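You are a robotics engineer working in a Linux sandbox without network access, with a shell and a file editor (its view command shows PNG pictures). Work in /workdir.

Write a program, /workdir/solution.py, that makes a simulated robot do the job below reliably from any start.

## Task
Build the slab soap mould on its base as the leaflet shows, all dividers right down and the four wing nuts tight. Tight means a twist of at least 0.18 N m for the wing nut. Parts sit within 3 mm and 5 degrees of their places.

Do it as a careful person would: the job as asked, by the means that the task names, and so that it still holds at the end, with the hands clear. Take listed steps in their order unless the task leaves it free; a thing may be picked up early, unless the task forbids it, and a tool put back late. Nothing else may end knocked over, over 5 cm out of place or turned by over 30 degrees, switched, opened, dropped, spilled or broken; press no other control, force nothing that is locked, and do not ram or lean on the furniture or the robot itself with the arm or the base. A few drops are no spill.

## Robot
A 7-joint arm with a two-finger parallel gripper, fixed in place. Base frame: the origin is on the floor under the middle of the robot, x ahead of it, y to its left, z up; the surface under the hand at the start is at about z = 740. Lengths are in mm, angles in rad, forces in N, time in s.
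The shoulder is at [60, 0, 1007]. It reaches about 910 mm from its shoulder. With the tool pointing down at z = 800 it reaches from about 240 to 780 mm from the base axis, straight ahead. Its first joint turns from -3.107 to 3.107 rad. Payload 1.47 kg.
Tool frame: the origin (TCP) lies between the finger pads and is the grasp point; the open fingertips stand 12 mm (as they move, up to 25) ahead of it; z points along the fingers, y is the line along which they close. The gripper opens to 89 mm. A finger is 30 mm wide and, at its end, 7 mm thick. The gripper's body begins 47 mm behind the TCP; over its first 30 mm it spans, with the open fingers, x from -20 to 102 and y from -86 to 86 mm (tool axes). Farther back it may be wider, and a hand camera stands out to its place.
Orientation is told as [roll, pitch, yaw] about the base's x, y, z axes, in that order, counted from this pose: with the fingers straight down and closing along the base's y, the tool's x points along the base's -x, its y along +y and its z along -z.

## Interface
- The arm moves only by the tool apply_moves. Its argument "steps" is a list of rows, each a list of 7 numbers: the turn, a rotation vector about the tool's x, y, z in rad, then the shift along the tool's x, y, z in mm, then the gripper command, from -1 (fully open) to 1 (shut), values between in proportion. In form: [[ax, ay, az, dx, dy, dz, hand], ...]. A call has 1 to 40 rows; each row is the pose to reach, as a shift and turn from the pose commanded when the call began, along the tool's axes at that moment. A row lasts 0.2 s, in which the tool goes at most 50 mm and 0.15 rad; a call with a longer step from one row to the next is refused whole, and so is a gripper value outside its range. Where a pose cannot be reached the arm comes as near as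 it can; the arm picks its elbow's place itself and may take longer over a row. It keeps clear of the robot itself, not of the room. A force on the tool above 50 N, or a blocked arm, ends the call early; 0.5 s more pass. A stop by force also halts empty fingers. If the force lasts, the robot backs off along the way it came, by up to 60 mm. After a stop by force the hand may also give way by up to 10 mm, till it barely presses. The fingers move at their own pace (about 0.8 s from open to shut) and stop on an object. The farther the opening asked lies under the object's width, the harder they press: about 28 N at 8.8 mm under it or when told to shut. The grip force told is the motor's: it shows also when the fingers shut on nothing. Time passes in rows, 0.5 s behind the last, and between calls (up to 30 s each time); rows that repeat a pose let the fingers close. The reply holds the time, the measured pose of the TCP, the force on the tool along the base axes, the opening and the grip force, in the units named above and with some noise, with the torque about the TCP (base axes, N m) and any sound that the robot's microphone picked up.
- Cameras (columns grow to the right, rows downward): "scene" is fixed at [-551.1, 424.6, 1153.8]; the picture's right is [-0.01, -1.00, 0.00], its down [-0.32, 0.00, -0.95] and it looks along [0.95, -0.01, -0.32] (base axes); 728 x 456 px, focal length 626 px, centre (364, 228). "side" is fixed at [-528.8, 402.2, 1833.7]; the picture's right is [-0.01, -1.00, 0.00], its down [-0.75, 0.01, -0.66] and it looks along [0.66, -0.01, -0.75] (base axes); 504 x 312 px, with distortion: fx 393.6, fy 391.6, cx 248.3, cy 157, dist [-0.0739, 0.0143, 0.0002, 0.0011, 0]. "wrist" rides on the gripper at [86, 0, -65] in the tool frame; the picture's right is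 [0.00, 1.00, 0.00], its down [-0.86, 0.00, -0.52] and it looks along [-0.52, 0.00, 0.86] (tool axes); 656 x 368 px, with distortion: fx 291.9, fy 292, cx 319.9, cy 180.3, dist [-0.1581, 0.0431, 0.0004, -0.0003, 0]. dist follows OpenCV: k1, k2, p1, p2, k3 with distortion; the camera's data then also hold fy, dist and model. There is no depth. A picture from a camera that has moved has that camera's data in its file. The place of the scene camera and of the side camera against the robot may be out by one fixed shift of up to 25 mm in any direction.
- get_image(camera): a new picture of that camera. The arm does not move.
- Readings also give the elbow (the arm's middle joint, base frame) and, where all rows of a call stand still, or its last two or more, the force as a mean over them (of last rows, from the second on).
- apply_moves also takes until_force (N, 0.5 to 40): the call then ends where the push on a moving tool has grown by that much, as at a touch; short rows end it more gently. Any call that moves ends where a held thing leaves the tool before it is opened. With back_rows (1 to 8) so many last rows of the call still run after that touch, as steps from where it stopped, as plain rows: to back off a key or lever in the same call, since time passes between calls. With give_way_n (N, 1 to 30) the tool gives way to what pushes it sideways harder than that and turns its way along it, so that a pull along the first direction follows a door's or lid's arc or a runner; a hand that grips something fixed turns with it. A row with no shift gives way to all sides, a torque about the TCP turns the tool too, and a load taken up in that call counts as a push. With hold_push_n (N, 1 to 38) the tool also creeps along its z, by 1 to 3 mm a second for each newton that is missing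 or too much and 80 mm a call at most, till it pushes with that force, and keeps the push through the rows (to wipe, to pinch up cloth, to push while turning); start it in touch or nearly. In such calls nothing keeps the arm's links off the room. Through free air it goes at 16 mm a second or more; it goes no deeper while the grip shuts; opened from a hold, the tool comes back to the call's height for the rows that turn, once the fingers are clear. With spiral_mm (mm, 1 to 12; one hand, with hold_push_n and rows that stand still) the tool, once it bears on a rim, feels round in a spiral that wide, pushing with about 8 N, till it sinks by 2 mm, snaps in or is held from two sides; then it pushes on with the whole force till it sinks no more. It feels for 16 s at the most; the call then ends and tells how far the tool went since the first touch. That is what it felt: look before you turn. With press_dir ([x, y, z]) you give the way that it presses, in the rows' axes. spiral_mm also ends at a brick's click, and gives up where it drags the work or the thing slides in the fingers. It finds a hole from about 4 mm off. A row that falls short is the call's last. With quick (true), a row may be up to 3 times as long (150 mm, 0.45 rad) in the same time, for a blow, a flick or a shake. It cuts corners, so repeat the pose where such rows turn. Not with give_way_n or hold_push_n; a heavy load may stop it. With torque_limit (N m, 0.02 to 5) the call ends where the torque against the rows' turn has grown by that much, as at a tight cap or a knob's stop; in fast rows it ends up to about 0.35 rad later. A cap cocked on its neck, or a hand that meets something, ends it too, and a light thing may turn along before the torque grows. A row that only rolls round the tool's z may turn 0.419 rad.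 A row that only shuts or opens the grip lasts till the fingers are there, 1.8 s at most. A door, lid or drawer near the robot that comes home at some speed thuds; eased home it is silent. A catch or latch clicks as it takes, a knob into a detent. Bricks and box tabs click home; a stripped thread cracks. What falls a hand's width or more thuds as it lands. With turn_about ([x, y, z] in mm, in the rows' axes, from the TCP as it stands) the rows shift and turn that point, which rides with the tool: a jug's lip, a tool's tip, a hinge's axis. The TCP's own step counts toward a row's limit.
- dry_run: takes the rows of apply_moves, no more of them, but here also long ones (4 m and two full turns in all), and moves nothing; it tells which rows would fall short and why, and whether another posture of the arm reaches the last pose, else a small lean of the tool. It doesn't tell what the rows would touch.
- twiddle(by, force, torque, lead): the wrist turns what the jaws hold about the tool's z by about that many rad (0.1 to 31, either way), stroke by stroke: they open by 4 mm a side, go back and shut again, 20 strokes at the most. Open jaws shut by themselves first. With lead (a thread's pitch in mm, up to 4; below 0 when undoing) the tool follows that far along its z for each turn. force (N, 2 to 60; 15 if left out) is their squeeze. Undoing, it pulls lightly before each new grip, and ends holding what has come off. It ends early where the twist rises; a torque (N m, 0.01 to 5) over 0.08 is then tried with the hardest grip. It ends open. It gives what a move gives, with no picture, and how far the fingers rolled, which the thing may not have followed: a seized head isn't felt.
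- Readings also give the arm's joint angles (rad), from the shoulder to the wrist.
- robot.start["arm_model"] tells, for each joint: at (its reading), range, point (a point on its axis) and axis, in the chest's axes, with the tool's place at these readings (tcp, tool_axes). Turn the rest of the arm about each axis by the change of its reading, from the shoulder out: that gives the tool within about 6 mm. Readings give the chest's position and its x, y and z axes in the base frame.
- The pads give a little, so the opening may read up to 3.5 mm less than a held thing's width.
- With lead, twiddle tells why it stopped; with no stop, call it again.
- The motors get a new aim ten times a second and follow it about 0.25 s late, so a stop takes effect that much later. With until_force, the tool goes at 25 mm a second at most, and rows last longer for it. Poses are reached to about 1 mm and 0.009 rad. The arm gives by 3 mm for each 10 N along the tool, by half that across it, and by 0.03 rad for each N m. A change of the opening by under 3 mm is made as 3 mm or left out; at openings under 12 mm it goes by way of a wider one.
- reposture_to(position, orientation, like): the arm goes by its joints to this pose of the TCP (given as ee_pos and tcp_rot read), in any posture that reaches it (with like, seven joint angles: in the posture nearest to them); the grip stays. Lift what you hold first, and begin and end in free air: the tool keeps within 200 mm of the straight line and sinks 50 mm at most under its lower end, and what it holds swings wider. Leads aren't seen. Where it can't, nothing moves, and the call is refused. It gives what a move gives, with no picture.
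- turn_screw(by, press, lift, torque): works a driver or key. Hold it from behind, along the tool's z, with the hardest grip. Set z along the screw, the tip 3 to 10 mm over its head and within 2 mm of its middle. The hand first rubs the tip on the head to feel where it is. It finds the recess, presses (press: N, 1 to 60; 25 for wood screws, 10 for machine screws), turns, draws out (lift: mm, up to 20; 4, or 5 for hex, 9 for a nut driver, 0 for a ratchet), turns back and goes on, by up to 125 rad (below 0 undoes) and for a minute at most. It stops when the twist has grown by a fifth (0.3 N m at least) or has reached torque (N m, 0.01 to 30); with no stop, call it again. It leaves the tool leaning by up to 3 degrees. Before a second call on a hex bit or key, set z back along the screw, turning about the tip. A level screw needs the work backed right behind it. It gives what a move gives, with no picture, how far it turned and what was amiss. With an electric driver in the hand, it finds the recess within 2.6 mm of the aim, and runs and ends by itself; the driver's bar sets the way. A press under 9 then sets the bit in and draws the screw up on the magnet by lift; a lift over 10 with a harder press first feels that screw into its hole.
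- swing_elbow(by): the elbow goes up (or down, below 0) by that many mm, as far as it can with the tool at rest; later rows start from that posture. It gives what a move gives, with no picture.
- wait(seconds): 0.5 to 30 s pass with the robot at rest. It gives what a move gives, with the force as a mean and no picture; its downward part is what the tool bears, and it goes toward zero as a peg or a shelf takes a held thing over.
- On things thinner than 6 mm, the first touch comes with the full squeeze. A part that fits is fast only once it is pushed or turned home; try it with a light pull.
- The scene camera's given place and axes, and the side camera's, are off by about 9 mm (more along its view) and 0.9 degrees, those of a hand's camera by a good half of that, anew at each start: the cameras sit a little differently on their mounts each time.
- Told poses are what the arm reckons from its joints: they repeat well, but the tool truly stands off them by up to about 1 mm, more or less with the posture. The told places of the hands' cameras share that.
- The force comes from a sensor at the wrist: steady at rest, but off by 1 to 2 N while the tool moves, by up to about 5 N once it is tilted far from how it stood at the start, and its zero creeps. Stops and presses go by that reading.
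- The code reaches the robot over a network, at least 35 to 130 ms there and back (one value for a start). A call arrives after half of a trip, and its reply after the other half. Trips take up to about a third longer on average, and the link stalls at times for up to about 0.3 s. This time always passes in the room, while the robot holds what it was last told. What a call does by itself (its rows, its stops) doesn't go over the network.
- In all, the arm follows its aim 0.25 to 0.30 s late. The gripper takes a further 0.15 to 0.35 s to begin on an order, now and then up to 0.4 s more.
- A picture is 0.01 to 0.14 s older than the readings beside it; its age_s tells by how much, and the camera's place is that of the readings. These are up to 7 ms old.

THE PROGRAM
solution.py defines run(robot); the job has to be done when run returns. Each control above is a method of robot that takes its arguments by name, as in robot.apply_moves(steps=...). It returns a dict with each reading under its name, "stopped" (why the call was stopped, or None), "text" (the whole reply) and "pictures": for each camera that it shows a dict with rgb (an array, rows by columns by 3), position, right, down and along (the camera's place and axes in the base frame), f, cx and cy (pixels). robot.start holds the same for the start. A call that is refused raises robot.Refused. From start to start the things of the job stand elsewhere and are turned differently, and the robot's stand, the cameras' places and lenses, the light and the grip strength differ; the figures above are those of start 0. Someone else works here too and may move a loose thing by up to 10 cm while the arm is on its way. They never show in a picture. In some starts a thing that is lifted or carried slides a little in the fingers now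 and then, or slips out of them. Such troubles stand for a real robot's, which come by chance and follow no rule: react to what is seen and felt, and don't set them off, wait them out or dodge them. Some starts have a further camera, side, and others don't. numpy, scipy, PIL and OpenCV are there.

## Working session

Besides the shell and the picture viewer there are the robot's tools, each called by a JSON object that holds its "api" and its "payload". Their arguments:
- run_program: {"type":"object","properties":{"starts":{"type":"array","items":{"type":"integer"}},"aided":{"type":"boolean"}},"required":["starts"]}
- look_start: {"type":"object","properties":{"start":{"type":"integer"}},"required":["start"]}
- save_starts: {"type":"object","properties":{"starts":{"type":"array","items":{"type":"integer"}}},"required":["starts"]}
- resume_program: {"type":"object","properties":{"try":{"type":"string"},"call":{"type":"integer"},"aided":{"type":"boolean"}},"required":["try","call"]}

Start 0 reads:
time_s: 0.0
ee_pos: [448.6, 114.2, 999.6]
tcp_rot: [0.0, 0.0, 0.0]
ft_force: [0.0, 0.0, 0.0]
torque: [0.0, 0.0, 0.0]
grip_width: 88.8
grip_force: 0.1
joint angles: [1.674, -0.688, -1.105, 2.154, -0.616, 1.384, -2.33]
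elbow: [124.0, -161.9, 1248.0]
chest position: [0.2, 0.1, 1006.9]
chest axes: [[1.0, 0.0, 0.0], [0.0, 1.0, 0.0], [0.0, 0.0, 1.0]]
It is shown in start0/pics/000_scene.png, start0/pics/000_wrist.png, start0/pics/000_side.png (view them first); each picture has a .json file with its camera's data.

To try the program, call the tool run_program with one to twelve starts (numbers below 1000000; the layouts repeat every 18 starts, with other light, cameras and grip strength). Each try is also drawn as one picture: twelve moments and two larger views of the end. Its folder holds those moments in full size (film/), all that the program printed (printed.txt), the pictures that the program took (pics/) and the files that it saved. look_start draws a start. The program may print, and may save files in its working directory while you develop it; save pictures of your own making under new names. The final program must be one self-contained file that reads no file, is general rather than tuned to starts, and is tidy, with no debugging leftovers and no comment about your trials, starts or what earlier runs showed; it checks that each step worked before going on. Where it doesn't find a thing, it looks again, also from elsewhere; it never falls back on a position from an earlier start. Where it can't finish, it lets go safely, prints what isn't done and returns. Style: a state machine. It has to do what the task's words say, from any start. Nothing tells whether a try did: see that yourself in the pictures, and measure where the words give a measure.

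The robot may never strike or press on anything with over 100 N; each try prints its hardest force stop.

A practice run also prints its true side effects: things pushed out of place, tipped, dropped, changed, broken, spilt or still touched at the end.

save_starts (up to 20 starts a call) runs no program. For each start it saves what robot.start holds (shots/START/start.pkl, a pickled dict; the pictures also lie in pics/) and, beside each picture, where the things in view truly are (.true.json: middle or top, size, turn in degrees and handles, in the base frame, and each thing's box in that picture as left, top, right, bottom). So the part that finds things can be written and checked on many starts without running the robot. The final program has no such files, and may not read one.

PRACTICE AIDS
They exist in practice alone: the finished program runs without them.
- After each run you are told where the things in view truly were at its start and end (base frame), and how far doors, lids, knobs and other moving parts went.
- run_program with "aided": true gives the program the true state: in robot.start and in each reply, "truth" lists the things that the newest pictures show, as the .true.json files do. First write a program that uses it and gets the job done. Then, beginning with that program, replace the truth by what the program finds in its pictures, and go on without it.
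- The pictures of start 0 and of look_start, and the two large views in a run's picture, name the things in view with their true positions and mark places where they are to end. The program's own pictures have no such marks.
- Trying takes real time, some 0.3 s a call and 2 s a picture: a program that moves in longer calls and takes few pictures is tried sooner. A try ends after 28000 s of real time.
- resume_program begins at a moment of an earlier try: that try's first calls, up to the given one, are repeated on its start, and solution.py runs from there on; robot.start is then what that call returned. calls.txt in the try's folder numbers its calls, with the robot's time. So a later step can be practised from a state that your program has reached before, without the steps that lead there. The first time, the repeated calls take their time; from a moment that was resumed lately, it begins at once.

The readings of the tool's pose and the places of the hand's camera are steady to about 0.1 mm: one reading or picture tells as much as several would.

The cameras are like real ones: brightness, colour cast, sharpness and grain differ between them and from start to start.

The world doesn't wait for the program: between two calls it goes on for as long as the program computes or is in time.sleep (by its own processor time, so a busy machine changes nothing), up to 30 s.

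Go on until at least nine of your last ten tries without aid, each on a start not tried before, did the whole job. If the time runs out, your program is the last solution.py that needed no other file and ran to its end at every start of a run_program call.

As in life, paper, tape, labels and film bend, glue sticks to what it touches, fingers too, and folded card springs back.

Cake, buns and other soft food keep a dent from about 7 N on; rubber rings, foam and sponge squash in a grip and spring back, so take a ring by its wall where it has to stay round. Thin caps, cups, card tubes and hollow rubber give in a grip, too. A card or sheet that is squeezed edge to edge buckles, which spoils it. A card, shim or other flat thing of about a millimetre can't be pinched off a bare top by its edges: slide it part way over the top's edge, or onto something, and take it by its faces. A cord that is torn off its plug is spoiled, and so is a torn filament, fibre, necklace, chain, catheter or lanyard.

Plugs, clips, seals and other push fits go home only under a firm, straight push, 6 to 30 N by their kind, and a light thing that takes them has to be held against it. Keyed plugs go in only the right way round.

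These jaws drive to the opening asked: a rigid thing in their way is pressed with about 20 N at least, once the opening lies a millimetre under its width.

```bash
cd /workdir; ls -laR . | head -50; cat start0/pics/*.json; nproc; free -g; python3 -V
```

```text
.:
total 16
drwxr-xr-x  4 agent agent 4096 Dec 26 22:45 .
drwxr-xr-x 22 root  root  4096 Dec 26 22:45 ..
drwxr-xr-x  2 agent agent 4096 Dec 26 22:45 pics
drwxr-xr-x  3 agent agent 4096 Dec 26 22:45 start0

./pics:
total 8
drwxr-xr-x 2 agent agent 4096 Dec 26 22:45 .
drwxr-xr-x 4 agent agent 4096 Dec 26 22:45 ..

./start0:
total 12
drwxr-xr-x 3 agent agent 4096 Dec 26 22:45 .
drwxr-xr-x 4 agent agent 4096 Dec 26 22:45 ..
drwxr-xr-x 2 agent agent 4096 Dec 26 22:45 pics

./start0/pics:
total 1036
drwxr-xr-x 2 agent agent   4096 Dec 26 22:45 .
drwxr-xr-x 3 agent agent   4096 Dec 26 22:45 ..
-rw-r--r-- 1 agent agent    195 Jan  1  1970 000_scene.json
-rw-r--r-- 1 agent agent 514768 Jan  1  1970 000_scene.png
-rw-r--r-- 1 agent agent    272 Jan  1  1970 000_side.json
-rw-r--r-- 1 agent agent 226243 Jan  1  1970 000_side.png
-rw-r--r-- 1 agent agent    273 Jan  1  1970 000_wrist.json
-rw-r--r-- 1 agent agent 291372 Jan  1  1970 000_wrist.png
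{"position": [-551.1, 424.6, 1153.8], "right": [-0.0076, -1.0, 0.0], "down": [-0.3198, 0.0024, -0.9475], "along": [0.9475, -0.0072, -0.3198], "f": 626.4, "cx": 364.0, "cy": 228.0, "age_s": 0.101}{"position": [-528.8, 402.2, 1833.7], "right": [-0.0093, -1.0, 0.0], "down": [-0.7536, 0.007, -0.6573], "along": [0.6573, -0.0061, -0.7536], "f": 393.6, "cx": 248.3, "cy": 157.0, "fy": 391.6, "dist": [-0.0739, 0.0143, 0.0002, 0.0011, 0], "model": "radial", "age_s": 0.057}{"position": [362.2, 114.2, 1065.0], "right": [0.0018, 1.0, -0.0008], "down": [0.8562, -0.0011, 0.5166], "along": [0.5166, -0.0016, -0.8562], "f": 291.9, "cx": 319.9, "cy": 180.3, "fy": 292.0, "dist": [-0.1581, 0.0431, 0.0004, -0.0003, 0], "model": "radial", "age_s": 0.04}2
               total        used        free      shared  buff/cache   available
Mem:               3           0           3           0           0           3
Swap:              0           0           0
Python 3.13.15
```

View /workdir/start0/pics/000_scene.png

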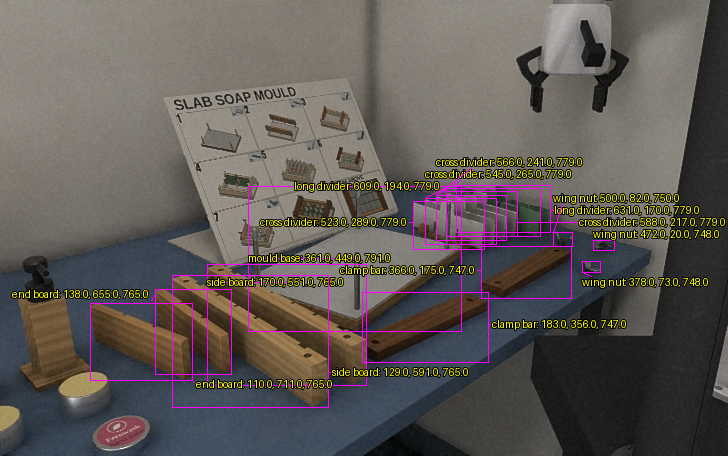

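View /workdir/start0/pics/000_wrist.png

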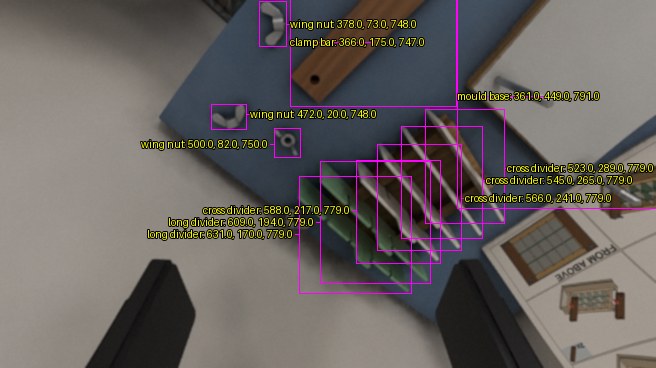

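View /workdir/start0/pics/000_side.png

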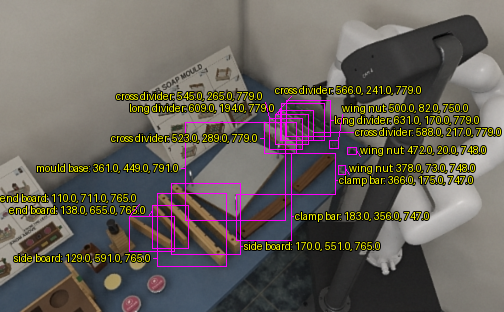

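{"api": "save_starts", "payload": {"starts": [0,1,2,3,4,5,6,7,8,9,10,11,12,13,14,15,16,17]}}

```text
shots/0: start.pkl, pics/000_scene.true.json, pics/000_wrist.true.json, pics/000_side.true.json
shots/1: start.pkl, pics/000_scene.true.json, pics/000_wrist.true.json, pics/000_side.true.json
shots/2: start.pkl, pics/000_scene.true.json, pics/000_wrist.true.json, pics/000_side.true.json
shots/3: start.pkl, pics/000_scene.true.json, pics/000_wrist.true.json, pics/000_side.true.json
shots/4: start.pkl, pics/000_scene.true.json, pics/000_wrist.true.json, pics/000_side.true.json
shots/5: start.pkl, pics/000_scene.true.json, pics/000_wrist.true.json, pics/000_side.true.json
shots/6: start.pkl, pics/000_scene.true.json, pics/000_wrist.true.json, pics/000_side.true.json
shots/7: start.pkl, pics/000_scene.true.json, pics/000_wrist.true.json, pics/000_side.true.json
shots/8: start.pkl, pics/000_scene.true.json, pics/000_wrist.true.json, pics/000_side.true.json
shots/9: start.pkl, pics/000_scene.true.json, pics/000_wrist.true.json, pics/000_side.true.json
shots/10: start.pkl, pics/000_scene.true.json, pics/000_wrist.true.json, pics/000_side.true.json
shots/11: start.pkl, pics/000_scene.true.json, pics/000_wrist.true.json, pics/000_side.true.json
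shots/12: start.pkl, pics/000_scene.true.json, pics/000_wrist.true.json, pics/000_side.true.json
shots/13: start.pkl, pics/000_scene.true.json, pics/000_wrist.true.json, pics/000_side.true.json
shots/14: start.pkl, pics/000_scene.true.json, pics/000_wrist.true.json, pics/000_side.true.json
shots/15: start.pkl, pics/000_scene.true.json, pics/000_wrist.true.json, pics/000_side.true.json
shots/16: start.pkl, pics/000_scene.true.json, pics/000_wrist.true.json, pics/000_side.true.json
shots/17: start.pkl, pics/000_scene.true.json, pics/000_wrist.true.json, pics/000_side.true.json
```

{"api": "look_start", "payload": {"start": 1}}

```text
time_s: 0.0
ee_pos: [459.8, -49.0, 1018.1]
tcp_rot: [0.004, 0.0, -0.004]
ft_force: [0.0, 0.0, 0.0]
torque: [0.0, 0.0, 0.0]
grip_width: 88.8
grip_force: 0.1
joint angles: [-1.658, -0.887, 1.093, 2.094, 0.761, 1.566, 2.365]
elbow: [124.9, 207.0, 1210.8]
chest position: [-0.1, 0.1, 1007.1]
chest axes: [[1.0, 0.0, 0.0], [0.0, 1.0, 0.0], [0.0, 0.0, 1.0]]
pictures: runs/002_start1/pics/000_scene.png, runs/002_start1/pics/000_wrist.png, runs/002_start1/pics/000_side.png
```

```bash
cd /workdir; ls shots/0 shots/0/pics; cat shots/0/pics/000_scene.true.json; echo; python3 -c "
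import pickle
d=pickle.load(open('shots/0/start.pkl','rb'))
for k,v in d.items():
    if k=='pictures':
        for c,p in v.items(): print(c,{a:(b if a!='rgb' else b.shape) for a,b in p.items()})
    else: print(k,v)
"; pip list 2>/dev/null
```

```text
shots/0:
pics
start.pkl

shots/0/pics:
000_scene.json
000_scene.png
000_scene.true.json
000_side.json
000_side.png
000_side.true.json
000_wrist.json
000_wrist.png
000_wrist.true.json
{"time_s": 0.0, "things": [{"name": "mould base", "centre": [361.0, 449.0, 791.0], "size": [316.0, 212.0, 103.0], "yaw": -33.0, "tilt": 0, "foot_top_z": [740.0, 843.0], "box": [248, 186, 461, 331]}, {"name": "side board", "centre": [170.0, 551.0, 765.0], "size": [308.0, 22.0, 50.0], "yaw": -136.0, "tilt": 0, "foot_top_z": [740.0, 790.0], "box": [207, 264, 366, 385]}, {"name": "end board", "centre": [138.0, 655.0, 765.0], "size": [166.0, 12.0, 50.0], "yaw": -137.0, "tilt": 0, "foot_top_z": [740.0, 790.0], "box": [155, 289, 231, 374]}, {"name": "clamp bar", "centre": [183.0, 356.0, 747.0], "size": [40.0, 210.0, 15.0], "yaw": -139.0, "tilt": 0, "foot_top_z": [740.0, 755.0], "box": [362, 292, 488, 362]}, {"name": "side board", "centre": [129.0, 591.0, 765.0], "size": [308.0, 22.0, 50.0], "yaw": -137.0, "tilt": 0, "foot_top_z": [740.0, 790.0], "box": [172, 275, 328, 407]}, {"name": "end board", "centre": [110.0, 711.0, 765.0], "size": [166.0, 12.0, 50.0], "yaw": -123.0, "tilt": 0, "foot_top_z": [740.0, 790.0], "box": [90, 303, 192, 380]}, {"name": "clamp bar", "centre": [366.0, 175.0, 747.0], "size": [40.0, 210.0, 15.0], "yaw": 46.0, "tilt": 0, "foot_top_z": [740.0, 755.0], "box": [481, 246, 571, 298]}, {"name": "long divider", "centre": [609.0, 194.0, 779.0], "size": [222.0, 4.0, 66.0], "yaw": 42.0, "tilt": 0, "foot_top_z": [746.0, 812.0], "box":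 [446, 188, 540, 236]}, {"name": "long divider", "centre": [631.0, 170.0, 779.0], "size": [222.0, 4.0, 66.0], "yaw": 42.0, "tilt": 0, "foot_top_z": [746.0, 812.0], "box": [456, 185, 550, 232]}, {"name": "cross divider", "centre": [523.0, 289.0, 779.0], "size": [166.0, 4.0, 66.0], "yaw": 42.0, "tilt": 0, "foot_top_z": [746.0, 812.0], "box": [413, 201, 484, 249]}, {"name": "cross divider", "centre": [545.0, 265.0, 779.0], "size": [166.0, 4.0, 66.0], "yaw": 42.0, "tilt": 0, "foot_top_z": [746.0, 812.0], "box": [425, 198, 496, 244]}, {"name": "cross divider", "centre": [566.0, 241.0, 779.0], "size": [166.0, 4.0, 66.0], "yaw": 42.0, "tilt": 0, "foot_top_z": [746.0, 812.0], "box": [436, 195, 506, 240]}, {"name": "cross divider", "centre": [588.0, 217.0, 779.0], "size": [166.0, 4.0, 66.0], "yaw": 42.0, "tilt": 0, "foot_top_z": [746.0, 812.0], "box": [446, 191, 517, 236]}, {"name": "wing nut", "centre": [378.0, 73.0, 748.0], "size": [39.0, 16.0, 20.0], "yaw": 5.0, "tilt": 90, "foot_top_z": [740.0, 756.0], "box": [582, 261, 600, 272]}, {"name": "wing nut", "centre": [472.0, 20.0, 748.0], "size": [39.0, 16.0, 20.0], "yaw": -73.0, "tilt": 90, "foot_top_z": [740.0, 756.0], "box": [593, 240, 614, 250]}, {"name": "wing nut", "centre": [500.0, 82.0, 750.0], "size": [39.0, 16.0, 20.0], "yaw": 37.0, "tilt": 0, "foot_top_z": [740.0, 760.0], "box": [553, 232, 572, 246]}]}
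stopped None
text time_s: 0.0
ee_pos: [448.6, 114.2, 999.6]
tcp_rot: [0.0, 0.0, 0.0]
ft_force: [0.0, 0.0, 0.0]
torque: [0.0, 0.0, 0.0]
grip_width: 88.8
grip_force: 0.1
joint angles: [1.674, -0.688, -1.105, 2.154, -0.616, 1.384, -2.33]
elbow: [124.0, -161.9, 1248.0]
chest position: [0.2, 0.1, 1006.9]
chest axes: [[1.0, 0.0, 0.0], [0.0, 1.0, 0.0], [0.0, 0.0, 1.0]]
time_s 0.0
ee_pos [448.6, 114.2, 999.6]
tcp_rot [0.0, 0.0, 0.0]
ft_force [0.0, 0.0, 0.0]
torque [0.0, 0.0, 0.0]
grip_width 88.8
grip_force 0.1
joint angles [1.674, -0.688, -1.105, 2.154, -0.616, 1.384, -2.33]
elbow [124.0, -161.9, 1248.0]
chest position [0.2, 0.1, 1006.9]
chest axes [[1.0, 0.0, 0.0], [0.0, 1.0, 0.0], [0.0, 0.0, 1.0]]
scene {'position': array([-551.1,  424.6, 1153.8]), 'right': array([-0.0076, -1.    ,  0.    ]), 'down': array([-0.3198,  0.0024, -0.9475]), 'along': array([ 0.9475, -0.0072, -0.3198]), 'f': 626.4, 'cx': 364.0, 'cy': 228.0, 'age_s': 0.101, 'rgb': (456, 728, 3)}
wrist {'position': array([ 362.2,  114.2, 1065. ]), 'right': array([ 1.8e-03,  1.0e+00, -8.0e-04]), 'down': array([ 0.8562, -0.0011,  0.5166]), 'along': array([ 0.5166, -0.0016, -0.8562]), 'f': 291.9, 'cx': 319.9, 'cy': 180.3, 'fy': 292.0, 'dist': array([-0.1581,  0.0431,  0.0004, -0.0003,  0.    ]), 'model': 'radial', 'age_s': 0.04, 'rgb': (368, 656, 3)}
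side {'position': array([-528.8,  402.2, 1833.7]), 'right': array([-0.0093, -1.    ,  0.    ]), 'down': array([-0.7536,  0.007 , -0.6573]), 'along': array([ 0.6573, -0.0061, -0.7536]), 'f': 393.6, 'cx': 248.3, 'cy': 157.0, 'fy': 391.6, 'dist': array([-0.0739,  0.0143,  0.0002,  0.0011,  0.    ]), 'model': 'radial', 'age_s': 0.057, 'rgb': (312, 504, 3)}
arm_model {'at': [1.67307, -0.68836, -1.10532, 2.15339, -0.61628, 1.38352, -2.33019], 'range': [[-3.05433, 3.05433], [-2.02458, 2.05949], [-3.05433, 3.05433], [-0.05236, 3.15905], [-3.05433, 3.05433], [-1.65806, 3.10669], [-3.05433, 3.05433]], 'point': [[60.0, 0.0, 0.0], [60.0, 0.0, 0.0], [79.0, -185.2, 226.3], [123.8, -162.3, 241.3], [396.3, 59.2, 239.4], [396.3, 59.2, 239.4], [448.6, 114.3, 142.4]], 'axis': [[0.0, 0.0, 1.0], [-0.9948, -0.1021, 0.0], [0.0649, -0.632, 0.7723], [-0.517, 0.6407, 0.5677], [0.677, 0.7119, -0.1868], [-0.7247, 0.6891, -0.0002], [-0.0003, -0.0007, -1.0]], 'slides': [False, False, False, False, False, False, False], 'tcp': [448.6, 114.2, -7.4], 'tool_axes': [[-1.0, 0.0009, 0.0003], [0.0009, 1.0, -0.0007], [-0.0003, -0.0007, -1.0]]}
```

View /workdir/runs/002_start1/pics/000_scene.png

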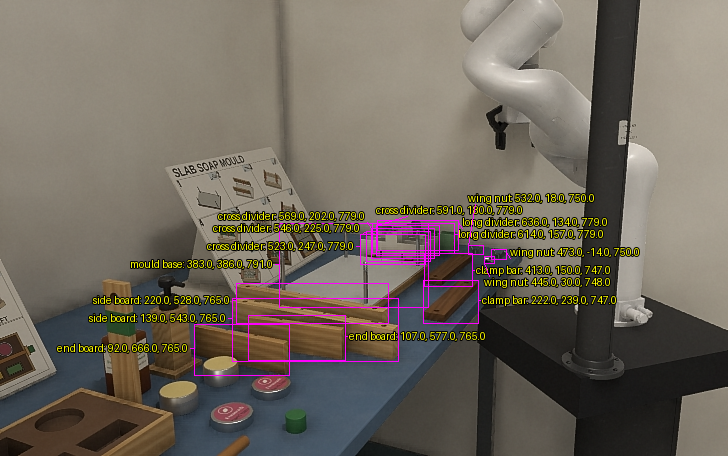

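```bash
cd /workdir; mkdir -p v; cat > sheet.py <<'E'
import pickle,numpy as np,cv2,json
for cam in ['scene','wrist','side']:
    ims=[]
    for s in range(18):
        d=pickle.load(open(f'shots/{s}/start.pkl','rb'))
        p=d['pictures'].get(cam)
        im=cv2.resize(p['rgb'][:,:,::-1],(640,400)) if p else np.zeros((400,640,3),np.uint8)
        im=im.copy();cv2.putText(im,str(s),(5,25),0,1,(0,0,255),2)
        ims.append(im)
        if p: print(s,cam,p['rgb'].shape,np.round(p['position']),np.round(p['along'],2),p['f'],p.get('dist'), d['ee_pos'])
    for k in range(2):
        g=np.vstack([np.hstack(ims[k*9+r*3:k*9+r*3+3]) for r in range(3)])
        cv2.imwrite(f'v/{cam}{k}.jpg',g)
E
python3 sheet.py; python3 - <<'E'
import json
for s in range(18):
    T={}
    for c in ['scene','side','wrist']:
        for t in json.load(open(f'/workdir/shots/{s}/pics/000_{c}.true.json'))['things']:
            T[(t['name'],tuple(t['centre']))]=t
    print('==',s)
    for k in sorted(T):
        t=T[k]
        if 'divider' in k[0] and 0: continue
        print(' ',t['name'][:7],[int(x) for x in t['centre']],int(t['yaw']),t['tilt'] or '',end=';')
    print()
E
```

```text
0 scene (456, 728, 3) [-551.  425. 1154.] [ 0.95 -0.01 -0.32] 626.4 None [448.6, 114.2, 999.6]
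1 scene (456, 728, 3) [-818.  789. 1162.] [ 0.92 -0.32 -0.23] 626.4 None [459.8, -49.0, 1018.1]
2 scene (456, 728, 3) [-394.  741. 1092.] [ 0.81 -0.5  -0.29] 599.1 None [143.9, 396.6, 1072.5]
3 scene (456, 728, 3) [-578.  369. 1231.] [ 0.92  0.02 -0.4 ] 626.4 None [101.4, 362.4, 1018.1]
4 scene (456, 728, 3) [-354.  849. 1110.] [ 0.83 -0.47 -0.31] 606.0 None [463.1, 9.2, 1033.3]
5 scene (456, 728, 3) [-170. 1132. 1119.] [ 0.48 -0.85 -0.21] 626.4 None [449.0, -114.0, 1053.6]
6 scene (456, 728, 3) [-830.  613. 1116.] [ 0.97 -0.13 -0.2 ] 626.4 None [430.1, 316.3, 997.1]
7 scene (456, 728, 3) [-438.  881. 1158.] [ 0.79 -0.48 -0.38] 569.9 None [120.6, 459.5, 1011.7]
8 scene (456, 728, 3) [-526.  435. 1227.] [ 0.9   0.08 -0.42] 626.4 None [103.7, 448.3, 1058.9]
9 scene (456, 728, 3) [-810.  797. 1125.] [ 0.91 -0.36 -0.2 ] 626.4 None [396.9, -88.4, 1006.4]
10 scene (456, 728, 3) [  47.  953. 1086.] [ 0.47 -0.85 -0.25] 626.4 None [452.8, 53.0, 1011.4]
11 scene (456, 728, 3) [-411.  712. 1271.] [ 0.82 -0.3  -0.49] 560.9 None [391.6, -3.5, 1064.4]
12 scene (456, 728, 3) [-377.  634. 1253.] [ 0.83 -0.25 -0.5 ] 519.8 None [393.2, 243.3, 1065.9]
13 scene (456, 728, 3) [-447.  869. 1262.] [ 0.79 -0.41 -0.46] 594.3 None [386.5, 93.3, 1063.2]
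14 scene (456, 728, 3) [-448.  611. 1254.] [ 0.87 -0.19 -0.46] 609.4 None [474.1, 245.1, 999.9]
15 scene (456, 728, 3) [-429.  801. 1052.] [ 0.83 -0.5  -0.23] 626.4 None [265.8, 342.8, 1022.9]
16 scene (456, 728, 3) [-504.  712. 1182.] [ 0.89 -0.25 -0.39] 598.3 None [110.3, 478.0, 1086.7]
17 scene (456, 728, 3) [-778.  840. 1270.] [ 0.88 -0.34 -0.34] 626.4 None [171.3, 374.6, 1032.5]
0 wrist (368, 656, 3) [ 362.  114. 1065.] [ 0.52 -0.   -0.86] 291.9 [-0.1581  0.0431  0.0004 -0.0003  0.    ] [448.6, 114.2, 999.6]
1 wrist (368, 656, 3) [ 374.  -49. 1083.] [ 0.52  0.   -0.86] 291.9 [-0.1581  0.0431  0.0004 -0.0003  0.    ] [459.8, -49.0, 1018.1]
2 wrist (368, 656, 3) [  58.  397. 1138.] [ 0.52  0.   -0.86] 291.9 [-0.1581  0.0431  0.0004 -0.0003  0.    ] [143.9, 396.6, 1072.5]
3 wrist (368, 656, 3) [  15.  362. 1084.] [ 0.52  0.   -0.86] 291.9 [-0.1581  0.0431  0.0004 -0.0003  0.    ] [101.4, 362.4, 1018.1]
4 wrist (368, 656, 3) [ 377.    9. 1099.] [ 0.52  0.   -0.86] 291.9 [-0.1581  0.0431  0.0004 -0.0003  0.    ] [463.1, 9.2, 1033.3]
5 wrist (368, 656, 3) [ 362. -114. 1119.] [ 0.52  0.   -0.86] 291.9 [-0.1581  0.0431  0.0004 -0.0003  0.    ] [449.0, -114.0, 1053.6]
6 wrist (368, 656, 3) [ 344.  316. 1062.] [ 0.52 -0.   -0.86] 291.9 [-0.1581  0.0431  0.0004 -0.0003  0.    ] [430.1, 316.3, 997.1]
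7 wrist (368, 656, 3) [  34.  459. 1077.] [ 0.52  0.   -0.86] 291.9 [-0.1581  0.0431  0.0004 -0.0003  0.    ] [120.6, 459.5, 1011.7]
8 wrist (368, 656, 3) [  17.  448. 1124.] [ 0.52  0.   -0.86] 291.9 [-0.1581  0.0431  0.0004 -0.0003  0.    ] [103.7, 448.3, 1058.9]
9 wrist (368, 656, 3) [ 311.  -88. 1072.] [ 0.52 -0.   -0.86] 291.9 [-0.1581  0.0431  0.0004 -0.0003  0.    ] [396.9, -88.4, 1006.4]
10 wrist (368, 656, 3) [ 367.   53. 1077.] [ 0.52  0.   -0.86] 291.9 [-0.1581  0.0431  0.0004 -0.0003  0.    ] [452.8, 53.0, 1011.4]
11 wrist (368, 656, 3) [ 305.   -3. 1130.] [ 0.52  0.   -0.86] 291.9 [-0.1581  0.0431  0.0004 -0.0003  0.    ] [391.6, -3.5, 1064.4]
12 wrist (368, 656, 3) [ 307.  244. 1131.] [ 0.52 -0.   -0.86] 291.9 [-0.1581  0.0431  0.0004 -0.0003  0.    ] [393.2, 243.3, 1065.9]
13 wrist (368, 656, 3) [ 300.   94. 1129.] [ 0.52  0.   -0.86] 291.9 [-0.1581  0.0431  0.0004 -0.0003  0.    ] [386.5, 93.3, 1063.2]
14 wrist (368, 656, 3) [ 388.  245. 1065.] [ 0.52  0.   -0.86] 291.9 [-0.1581  0.0431  0.0004 -0.0003  0.    ] [474.1, 245.1, 999.9]
15 wrist (368, 656, 3) [ 179.  343. 1088.] [ 0.52  0.   -0.86] 291.9 [-0.1581  0.0431  0.0004 -0.0003  0.    ] [265.8, 342.8, 1022.9]
16 wrist (368, 656, 3) [  24.  478. 1152.] [ 0.52 -0.   -0.86] 291.9 [-0.1581  0.0431  0.0004 -0.0003  0.    ] [110.3, 478.0, 1086.7]
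17 wrist (368, 656, 3) [  85.  374. 1098.] [ 0.52  0.   -0.86] 291.9 [-0.1581  0.0431  0.0004 -0.0003  0.    ] [171.3, 374.6, 1032.5]
0 side (312, 504, 3) [-529.  402. 1834.] [ 0.66 -0.01 -0.75] 393.6 [-0.0739  0.0143  0.0002  0.0011  0.    ] [448.6, 114.2, 999.6]
1 side (312, 504, 3) [-1011.   711.  1828.] [ 0.79 -0.2  -0.58] 393.6 [-0.0739  0.0143  0.0002  0.0011  0.    ] [459.8, -49.0, 1018.1]
2 side (312, 504, 3) [-614.  606. 1627.] [ 0.74 -0.22 -0.64] 393.6 [-0.0739  0.0143  0.0002  0.0011  0.    ] [143.9, 396.6, 1072.5]
3 side (312, 504, 3) [ -54. 1270. 2243.] [ 0.2  -0.54 -0.82] 393.6 [-0.0739  0.0143  0.0002  0.0011  0.    ] [101.4, 362.4, 1018.1]
4 side (312, 504, 3) [-759.  935. 1966.] [ 0.69 -0.3  -0.67] 393.6 [-0.0739  0.0143  0.0002  0.0011  0.    ] [463.1, 9.2, 1033.3]
5 side (312, 504, 3) [ 290.  784. 1400.] [ 0.11 -0.75 -0.65] 299.4 [-0.0739  0.0143  0.0002  0.0011  0.    ] [449.0, -114.0, 1053.6]
6 side (312, 504, 3) [-127.  743. 1574.] [ 0.52 -0.33 -0.79] 280.0 [-0.0739  0.0143  0.0002  0.0011  0.    ] [430.1, 316.3, 997.1]
7 side (312, 504, 3) [-733.  463. 1629.] [ 0.78 -0.01 -0.62] 393.6 [-0.0739  0.0143  0.0002  0.0011  0.    ] [120.6, 459.5, 1011.7]
8 side (312, 504, 3) [ -37.  982. 1518.] [ 0.41 -0.5  -0.76] 296.8 [-0.0739  0.0143  0.0002  0.0011  0.    ] [103.7, 448.3, 1058.9]
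9 side (312, 504, 3) [-260.  655. 1517.] [ 0.61 -0.32 -0.72] 306.2 [-0.0739  0.0143  0.0002  0.0011  0.    ] [396.9, -88.4, 1006.4]
10 side (312, 504, 3) [-272.  896. 1658.] [ 0.57 -0.53 -0.62] 393.6 [-0.0739  0.0143  0.0002  0.0011  0.    ] [452.8, 53.0, 1011.4]
11 side (312, 504, 3) [-1018.   630.  1809.] [ 0.81 -0.13 -0.57] 393.6 [-0.0739  0.0143  0.0002  0.0011  0.    ] [391.6, -3.5, 1064.4]
12 side (312, 504, 3) [-777.  625. 2023.] [ 0.69 -0.12 -0.71] 393.6 [-0.0739  0.0143  0.0002  0.0011  0.    ] [393.2, 243.3, 1065.9]
13 side (312, 504, 3) [-516.  371. 1894.] [ 0.65  0.1  -0.76] 393.6 [-0.0739  0.0143  0.0002  0.0011  0.    ] [386.5, 93.3, 1063.2]
14 side (312, 504, 3) [-393.  472. 1914.] [ 0.56 -0.02 -0.83] 393.6 [-0.0739  0.0143  0.0002  0.0011  0.    ] [474.1, 245.1, 999.9]
15 side (312, 504, 3) [  41. 1160. 1800.] [ 0.22 -0.62 -0.75] 393.6 [-0.0739  0.0143  0.0002  0.0011  0.    ] [265.8, 342.8, 1022.9]
16 side (312, 504, 3) [-918.  950. 1893.] [ 0.73 -0.28 -0.62] 393.6 [-0.0739  0.0143  0.0002  0.0011  0.    ] [110.3, 478.0, 1086.7]
17 side (312, 504, 3) [ -34. 1004. 1926.] [ 0.25 -0.46 -0.85] 393.6 [-0.0739  0.0143  0.0002  0.0011  0.    ] [171.3, 374.6, 1032.5]
== 0
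  clamp b [183, 356, 747] -139 ;  clamp b [366, 175, 747] 46 ;  cross d [523, 289, 779] 42 ;  cross d [545, 265, 779] 42 ;  cross d [566, 241, 779] 42 ;  cross d [588, 217, 779] 42 ;  end boa [110, 711, 765] -123 ;  end boa [138, 655, 765] -137 ;  long di [609, 194, 779] 42 ;  long di [631, 170, 779] 42 ;  mould b [361, 449, 791] -33 ;  side bo [129, 591, 765] -137 ;  side bo [170, 551, 765] -136 ;  wing nu [378, 73, 748] 5 90;  wing nu [472, 20, 748] -73 90;  wing nu [500, 82, 750] 37 ;
== 1
  clamp b [222, 239, 747] 45 ;  clamp b [413, 150, 747] 44 ;  cross d [523, 247, 779] 45 ;  cross d [546, 225, 779] 45 ;  cross d [569, 202, 779] 45 ;  cross d [591, 180, 779] 45 ;  end boa [92, 666, 765] -135 ;  end boa [107, 577, 765] -130 ;  long di [614, 157, 779] 45 ;  long di [636, 134, 779] 45 ;  mould b [383, 386, 791] -45 ;  side bo [139, 543, 765] -136 ;  side bo [220, 528, 765] -137 ;  wing nu [445, 30, 748] -23 90;  wing nu [473, -14, 750] 30 ;  wing nu [532, 18, 750] 37 ;
== 2
  clamp b [193, 303, 747] 55 ;  clamp b [385, 134, 747] 41 ;  cross d [571, 230, 779] 38 ;  cross d [590, 205, 779] 38 ;  cross d [610, 180, 779] 38 ;  cross d [630, 155, 779] 38 ;  end boa [103, 594, 765] -135 ;  end boa [161, 576, 765] -137 ;  long di [650, 129, 779] 38 ;  long di [669, 104, 779] 38 ;  mould b [389, 355, 791] -44 ;  side bo [222, 541, 765] -133 ;  side bo [324, 566, 765] -137 ;  wing nu [462, 7, 750] 41 ;  wing nu [511, -39, 748] -129 90;  wing nu [515, 68, 750] 40 ;
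== 3
  clamp b [158, 317, 747] 51 ;  clamp b [363, 119, 747] 46 ;  cross d [594, 305, 779] 34 ;  cross d [612, 279, 779] 34 ;  cross d [630, 252, 779] 34 ;  cross d [648, 226, 779] 34 ;  end boa [47, 620, 765] -129 ;  end boa [179, 635, 765] -131 ;  long di [666, 199, 779] 34 ;  long di [684, 173, 779] 34 ;  mould b [394, 413, 791] -36 ;  side bo [146, 544, 765] -134 ;  side bo [229, 560, 765] -135 ;  wing nu [461, 146, 750] 52 ;  wing nu [514, 103, 750] 44 ;  wing nu [530, -19, 748] 45 90;
== 4
  clamp b [284, 366, 747] 42 ;  clamp b [449, 202, 747] 45 ;  cross d [621, 373, 779] 53 ;  cross d [647, 354, 779] 53 ;  cross d [672, 334, 779] 53 ;  cross d [698, 315, 779] 53 ;  end boa [142, 628, 765] -136 ;  end boa [175, 731, 765] -127 ;  long di [723, 296, 779] 53 ;  long di [749, 276, 779] 53 ;  mould b [413, 459, 791] -45 ;  side bo [231, 629, 765] -131 ;  side bo [281, 594, 765] -135 ;  wing nu [598, 38, 750] 48 ;  wing nu [603, 171, 750] 60 ;  wing nu [613, 100, 750] 47 ;
== 5
  clamp b [290, 137, 747] -2 ;  clamp b [306, -113, 747] 172 ;  cross d [528, -161, 779] 4 ;  cross d [530, -192, 779] 4 ;  cross d [532, -224, 779] 4 ;  cross d [534, -256, 779] 4 ;  end boa [385, 446, 765] 171 ;  end boa [410, 388, 765] -179 ;  long di [536, -288, 779] 4 ;  long di [538, -320, 779] 4 ;  mould b [483, 57, 791] -83 ;  side bo [440, 327, 765] -177 ;  side bo [498, 278, 765] -179 ;  wing nu [324, -370, 748] 9 90;  wing nu [360, -273, 750] 22 ;  wing nu [403, -218, 750] 2 ;
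== 6
  clamp b [269, 404, 747] 51 ;  clamp b [454, 223, 747] 38 ;  cross d [619, 298, 779] 56 ;  cross d [646, 280, 779] 56 ;  cross d [672, 262, 779] 56 ;  cross d [699, 244, 779] 56 ;  end boa [89, 644, 765] -142 ;  end boa [188, 678, 765] -134 ;  long di [725, 226, 779] 56 ;  long di [752, 208, 779] 56 ;  mould b [456, 496, 791] -42 ;  side bo [225, 624, 765] -133 ;  side bo [270, 604, 765] -136 ;  wing nu [522, 84, 748] -144 90;  wing nu [589, 170, 750] 54 ;  wing nu [624, 63, 750] 35 ;
== 7
  clamp b [187, 436, 747] 37 ;  clamp b [353, 264, 747] 37 ;  cross d [531, 351, 779] 47 ;  cross d [555, 329, 779] 47 ;  cross d [578, 307, 779] 47 ;  cross d [601, 285, 779] 47 ;  end boa [27, 722, 765] -127 ;  end boa [60, 684, 765] -138 ;  long di [625, 263, 779] 47 ;  long di [648, 241, 779] 47 ;  mould b [361, 523, 791] -35 ;  side bo [83, 634, 765] -133 ;  side bo [177, 636, 765] -135 ;  wing nu [426, 128, 750] 0 ;  wing nu [471, 69, 748] -38 90;  wing nu [498, 188, 750] 66 ;
== 8
  clamp b [213, 429, 747] 42 ;  clamp b [374, 242, 747] 45 ;  cross d [523, 389, 779] 45 ;  cross d [546, 366, 779] 45 ;  cross d [569, 344, 779] 45 ;  cross d [591, 321, 779] 45 ;  end boa [135, 745, 765] -136 ;  end boa [149, 821, 765] -126 ;  long di [614, 298, 779] 45 ;  long di [636, 276, 779] 45 ;  mould b [363, 505, 791] -47 ;  side bo [173, 689, 765] -130 ;  side bo [186, 616, 765] 42 ;  wing nu [448, 279, 748] 84 90;  wing nu [517, 175, 750] 26 ;  wing nu [587, 181, 750] 42 ;
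== 9
  clamp b [221, 313, 747] -135 ;  clamp b [360, 104, 747] 45 ;  cross d [608, 292, 779] 23 ;  cross d [620, 263, 779] 23 ;  cross d [633, 234, 779] 23 ;  cross d [646, 204, 779] 23 ;  end boa [125, 685, 765] -135 ;  end boa [155, 604, 765] -140 ;  long di [659, 175, 779] 23 ;  long di [671, 145, 779] 23 ;  mould b [395, 406, 791] -42 ;  side bo [225, 598, 765] -133 ;  side bo [242, 528, 765] -137 ;  wing nu [424, 147, 748] -94 90;  wing nu [469, 1, 750] 18 ;  wing nu [511, -47, 750] 6 ;
== 10
  clamp b [352, -35, 747] -3 ;  clamp b [376, 206, 747] 11 ;  cross d [561, -55, 779] 12 ;  cross d [567, -87, 779] 12 ;  cross d [573, -118, 779] 12 ;  cross d [580, -149, 779] 12 ;  end boa [433, 489, 765] 179 ;  end boa [607, 541, 765] -180 ;  long di [586, -181, 779] 12 ;  long di [593, -212, 779] 12 ;  mould b [570, 157, 791] -86 ;  side bo [488, 378, 765] 178 ;  side bo [521, 443, 765] -180 ;  wing nu [333, -258, 748] 156 90;  wing nu [338, -189, 750] -35 ;  wing nu [439, -109, 750] -6 ;
== 11
  clamp b [247, 406, 747] 44 ;  clamp b [379, 191, 747] 51 ;  cross d [555, 339, 779] 45 ;  cross d [577, 317, 779] 45 ;  cross d [600, 294, 779] 45 ;  cross d [623, 271, 779] 45 ;  end boa [123, 756, 765] -133 ;  end boa [174, 715, 765] -128 ;  long di [645, 249, 779] 45 ;  long di [668, 226, 779] 45 ;  mould b [390, 487, 791] -43 ;  side bo [129, 599, 765] -134 ;  side bo [229, 623, 765] -137 ;  wing nu [469, 257, 750] 31 ;  wing nu [489, 200, 750] 43 ;  wing nu [531, 73, 748] 19 90;
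== 12
  clamp b [291, 385, 747] 54 ;  clamp b [447, 205, 747] 57 ;  cross d [625, 341, 779] 32 ;  cross d [641, 314, 779] 32 ;  cross d [658, 287, 779] 32 ;  cross d [675, 259, 779] 32 ;  end boa [81, 645, 765] -140 ;  end boa [250, 717, 765] -130 ;  long di [692, 232, 779] 32 ;  long di [709, 205, 779] 32 ;  mould b [453, 471, 791] -41 ;  side bo [225, 617, 765] -135 ;  side bo [259, 584, 765] -138 ;  wing nu [552, 119, 750] 47 ;  wing nu [555, 67, 750] 27 ;  wing nu [586, 23, 748] -82 90;
== 13
  clamp b [213, 466, 747] 47 ;  clamp b [379, 267, 747] 49 ;  cross d [617, 430, 779] 36 ;  cross d [636, 404, 779] 36 ;  cross d [655, 378, 779] 36 ;  cross d [673, 352, 779] 36 ;  end boa [89, 705, 765] -136 ;  end boa [104, 818, 765] -131 ;  long di [692, 326, 779] 36 ;  long di [711, 300, 779] 36 ;  mould b [396, 560, 791] -48 ;  side bo [180, 733, 765] -134 ;  side bo [195, 642, 765] -134 ;  wing nu [483, 290, 750] 6 ;  wing nu [512, 187, 750] 38 ;  wing nu [580, 178, 748] 178 90;
== 14
  clamp b [219, 387, 747] 58 ;  clamp b [382, 226, 747] 49 ;  cross d [536, 320, 779] 46 ;  cross d [559, 298, 779] 46 ;  cross d [582, 275, 779] 46 ;  cross d [606, 253, 779] 46 ;  end boa [119, 662, 765] -135 ;  end boa [169, 766, 765] -138 ;  long di [629, 231, 779] 46 ;  long di [652, 209, 779] 46 ;  mould b [390, 493, 791] -40 ;  side bo [194, 576, 765] -135 ;  side bo [240, 723, 765] 44 ;  wing nu [459, 94, 748] 89 90;  wing nu [488, 26, 748] 72 90;  wing nu [532, 72, 748] -10 90;
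== 15
  clamp b [232, 351, 747] 34 ;  clamp b [384, 175, 747] 65 ;  cross d [546, 254, 779] 59 ;  cross d [574, 237, 779] 59 ;  cross d [601, 221, 779] 59 ;  cross d [629, 205, 779] 59 ;  end boa [54, 615, 765] -140 ;  end boa [98, 562, 765] -133 ;  long di [656, 188, 779] 59 ;  long di [684, 172, 779] 59 ;  mould b [405, 418, 791] -45 ;  side bo [105, 330, 765] -48 ;  side bo [215, 586, 765] -138 ;  wing nu [451, 17, 750] 25 ;  wing nu [506, -34, 750] 31 ;  wing nu [509, 48, 750] 63 ;
== 16
  clamp b [224, 447, 747] 52 ;  clamp b [363, 245, 747] 45 ;  cross d [554, 403, 779] 49 ;  cross d [578, 382, 779] 49 ;  cross d [603, 362, 779] 49 ;  cross d [627, 341, 779] 49 ;  end boa [62, 768, 765] -134 ;  end boa [70, 687, 765] -133 ;  long di [651, 320, 779] 49 ;  long di [675, 299, 779] 49 ;  mould b [391, 547, 791] -42 ;  side bo [167, 691, 765] -133 ;  side bo [175, 617, 765] -131 ;  wing nu [412, 294, 750] 87 ;  wing nu [458, 241, 748] -156 90;  wing nu [529, 133, 750] 41 ;
== 17
  clamp b [204, 379, 747] 58 ;  clamp b [370, 183, 747] 54 ;  cross d [579, 366, 779] 36 ;  cross d [598, 341, 779] 36 ;  cross d [617, 315, 779] 36 ;  cross d [636, 289, 779] 36 ;  end boa [76, 691, 765] -131 ;  end boa [119, 662, 765] -131 ;  long di [655, 263, 779] 36 ;  long di [674, 238, 779] 36 ;  mould b [373, 476, 791] 132 ;  side bo [207, 590, 765] -138 ;  side bo [211, 686, 765] -132 ;  wing nu [480, 188, 750] 20 ;  wing nu [507, 77, 750] 44 ;  wing nu [564, 124, 750] 25 ;
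```

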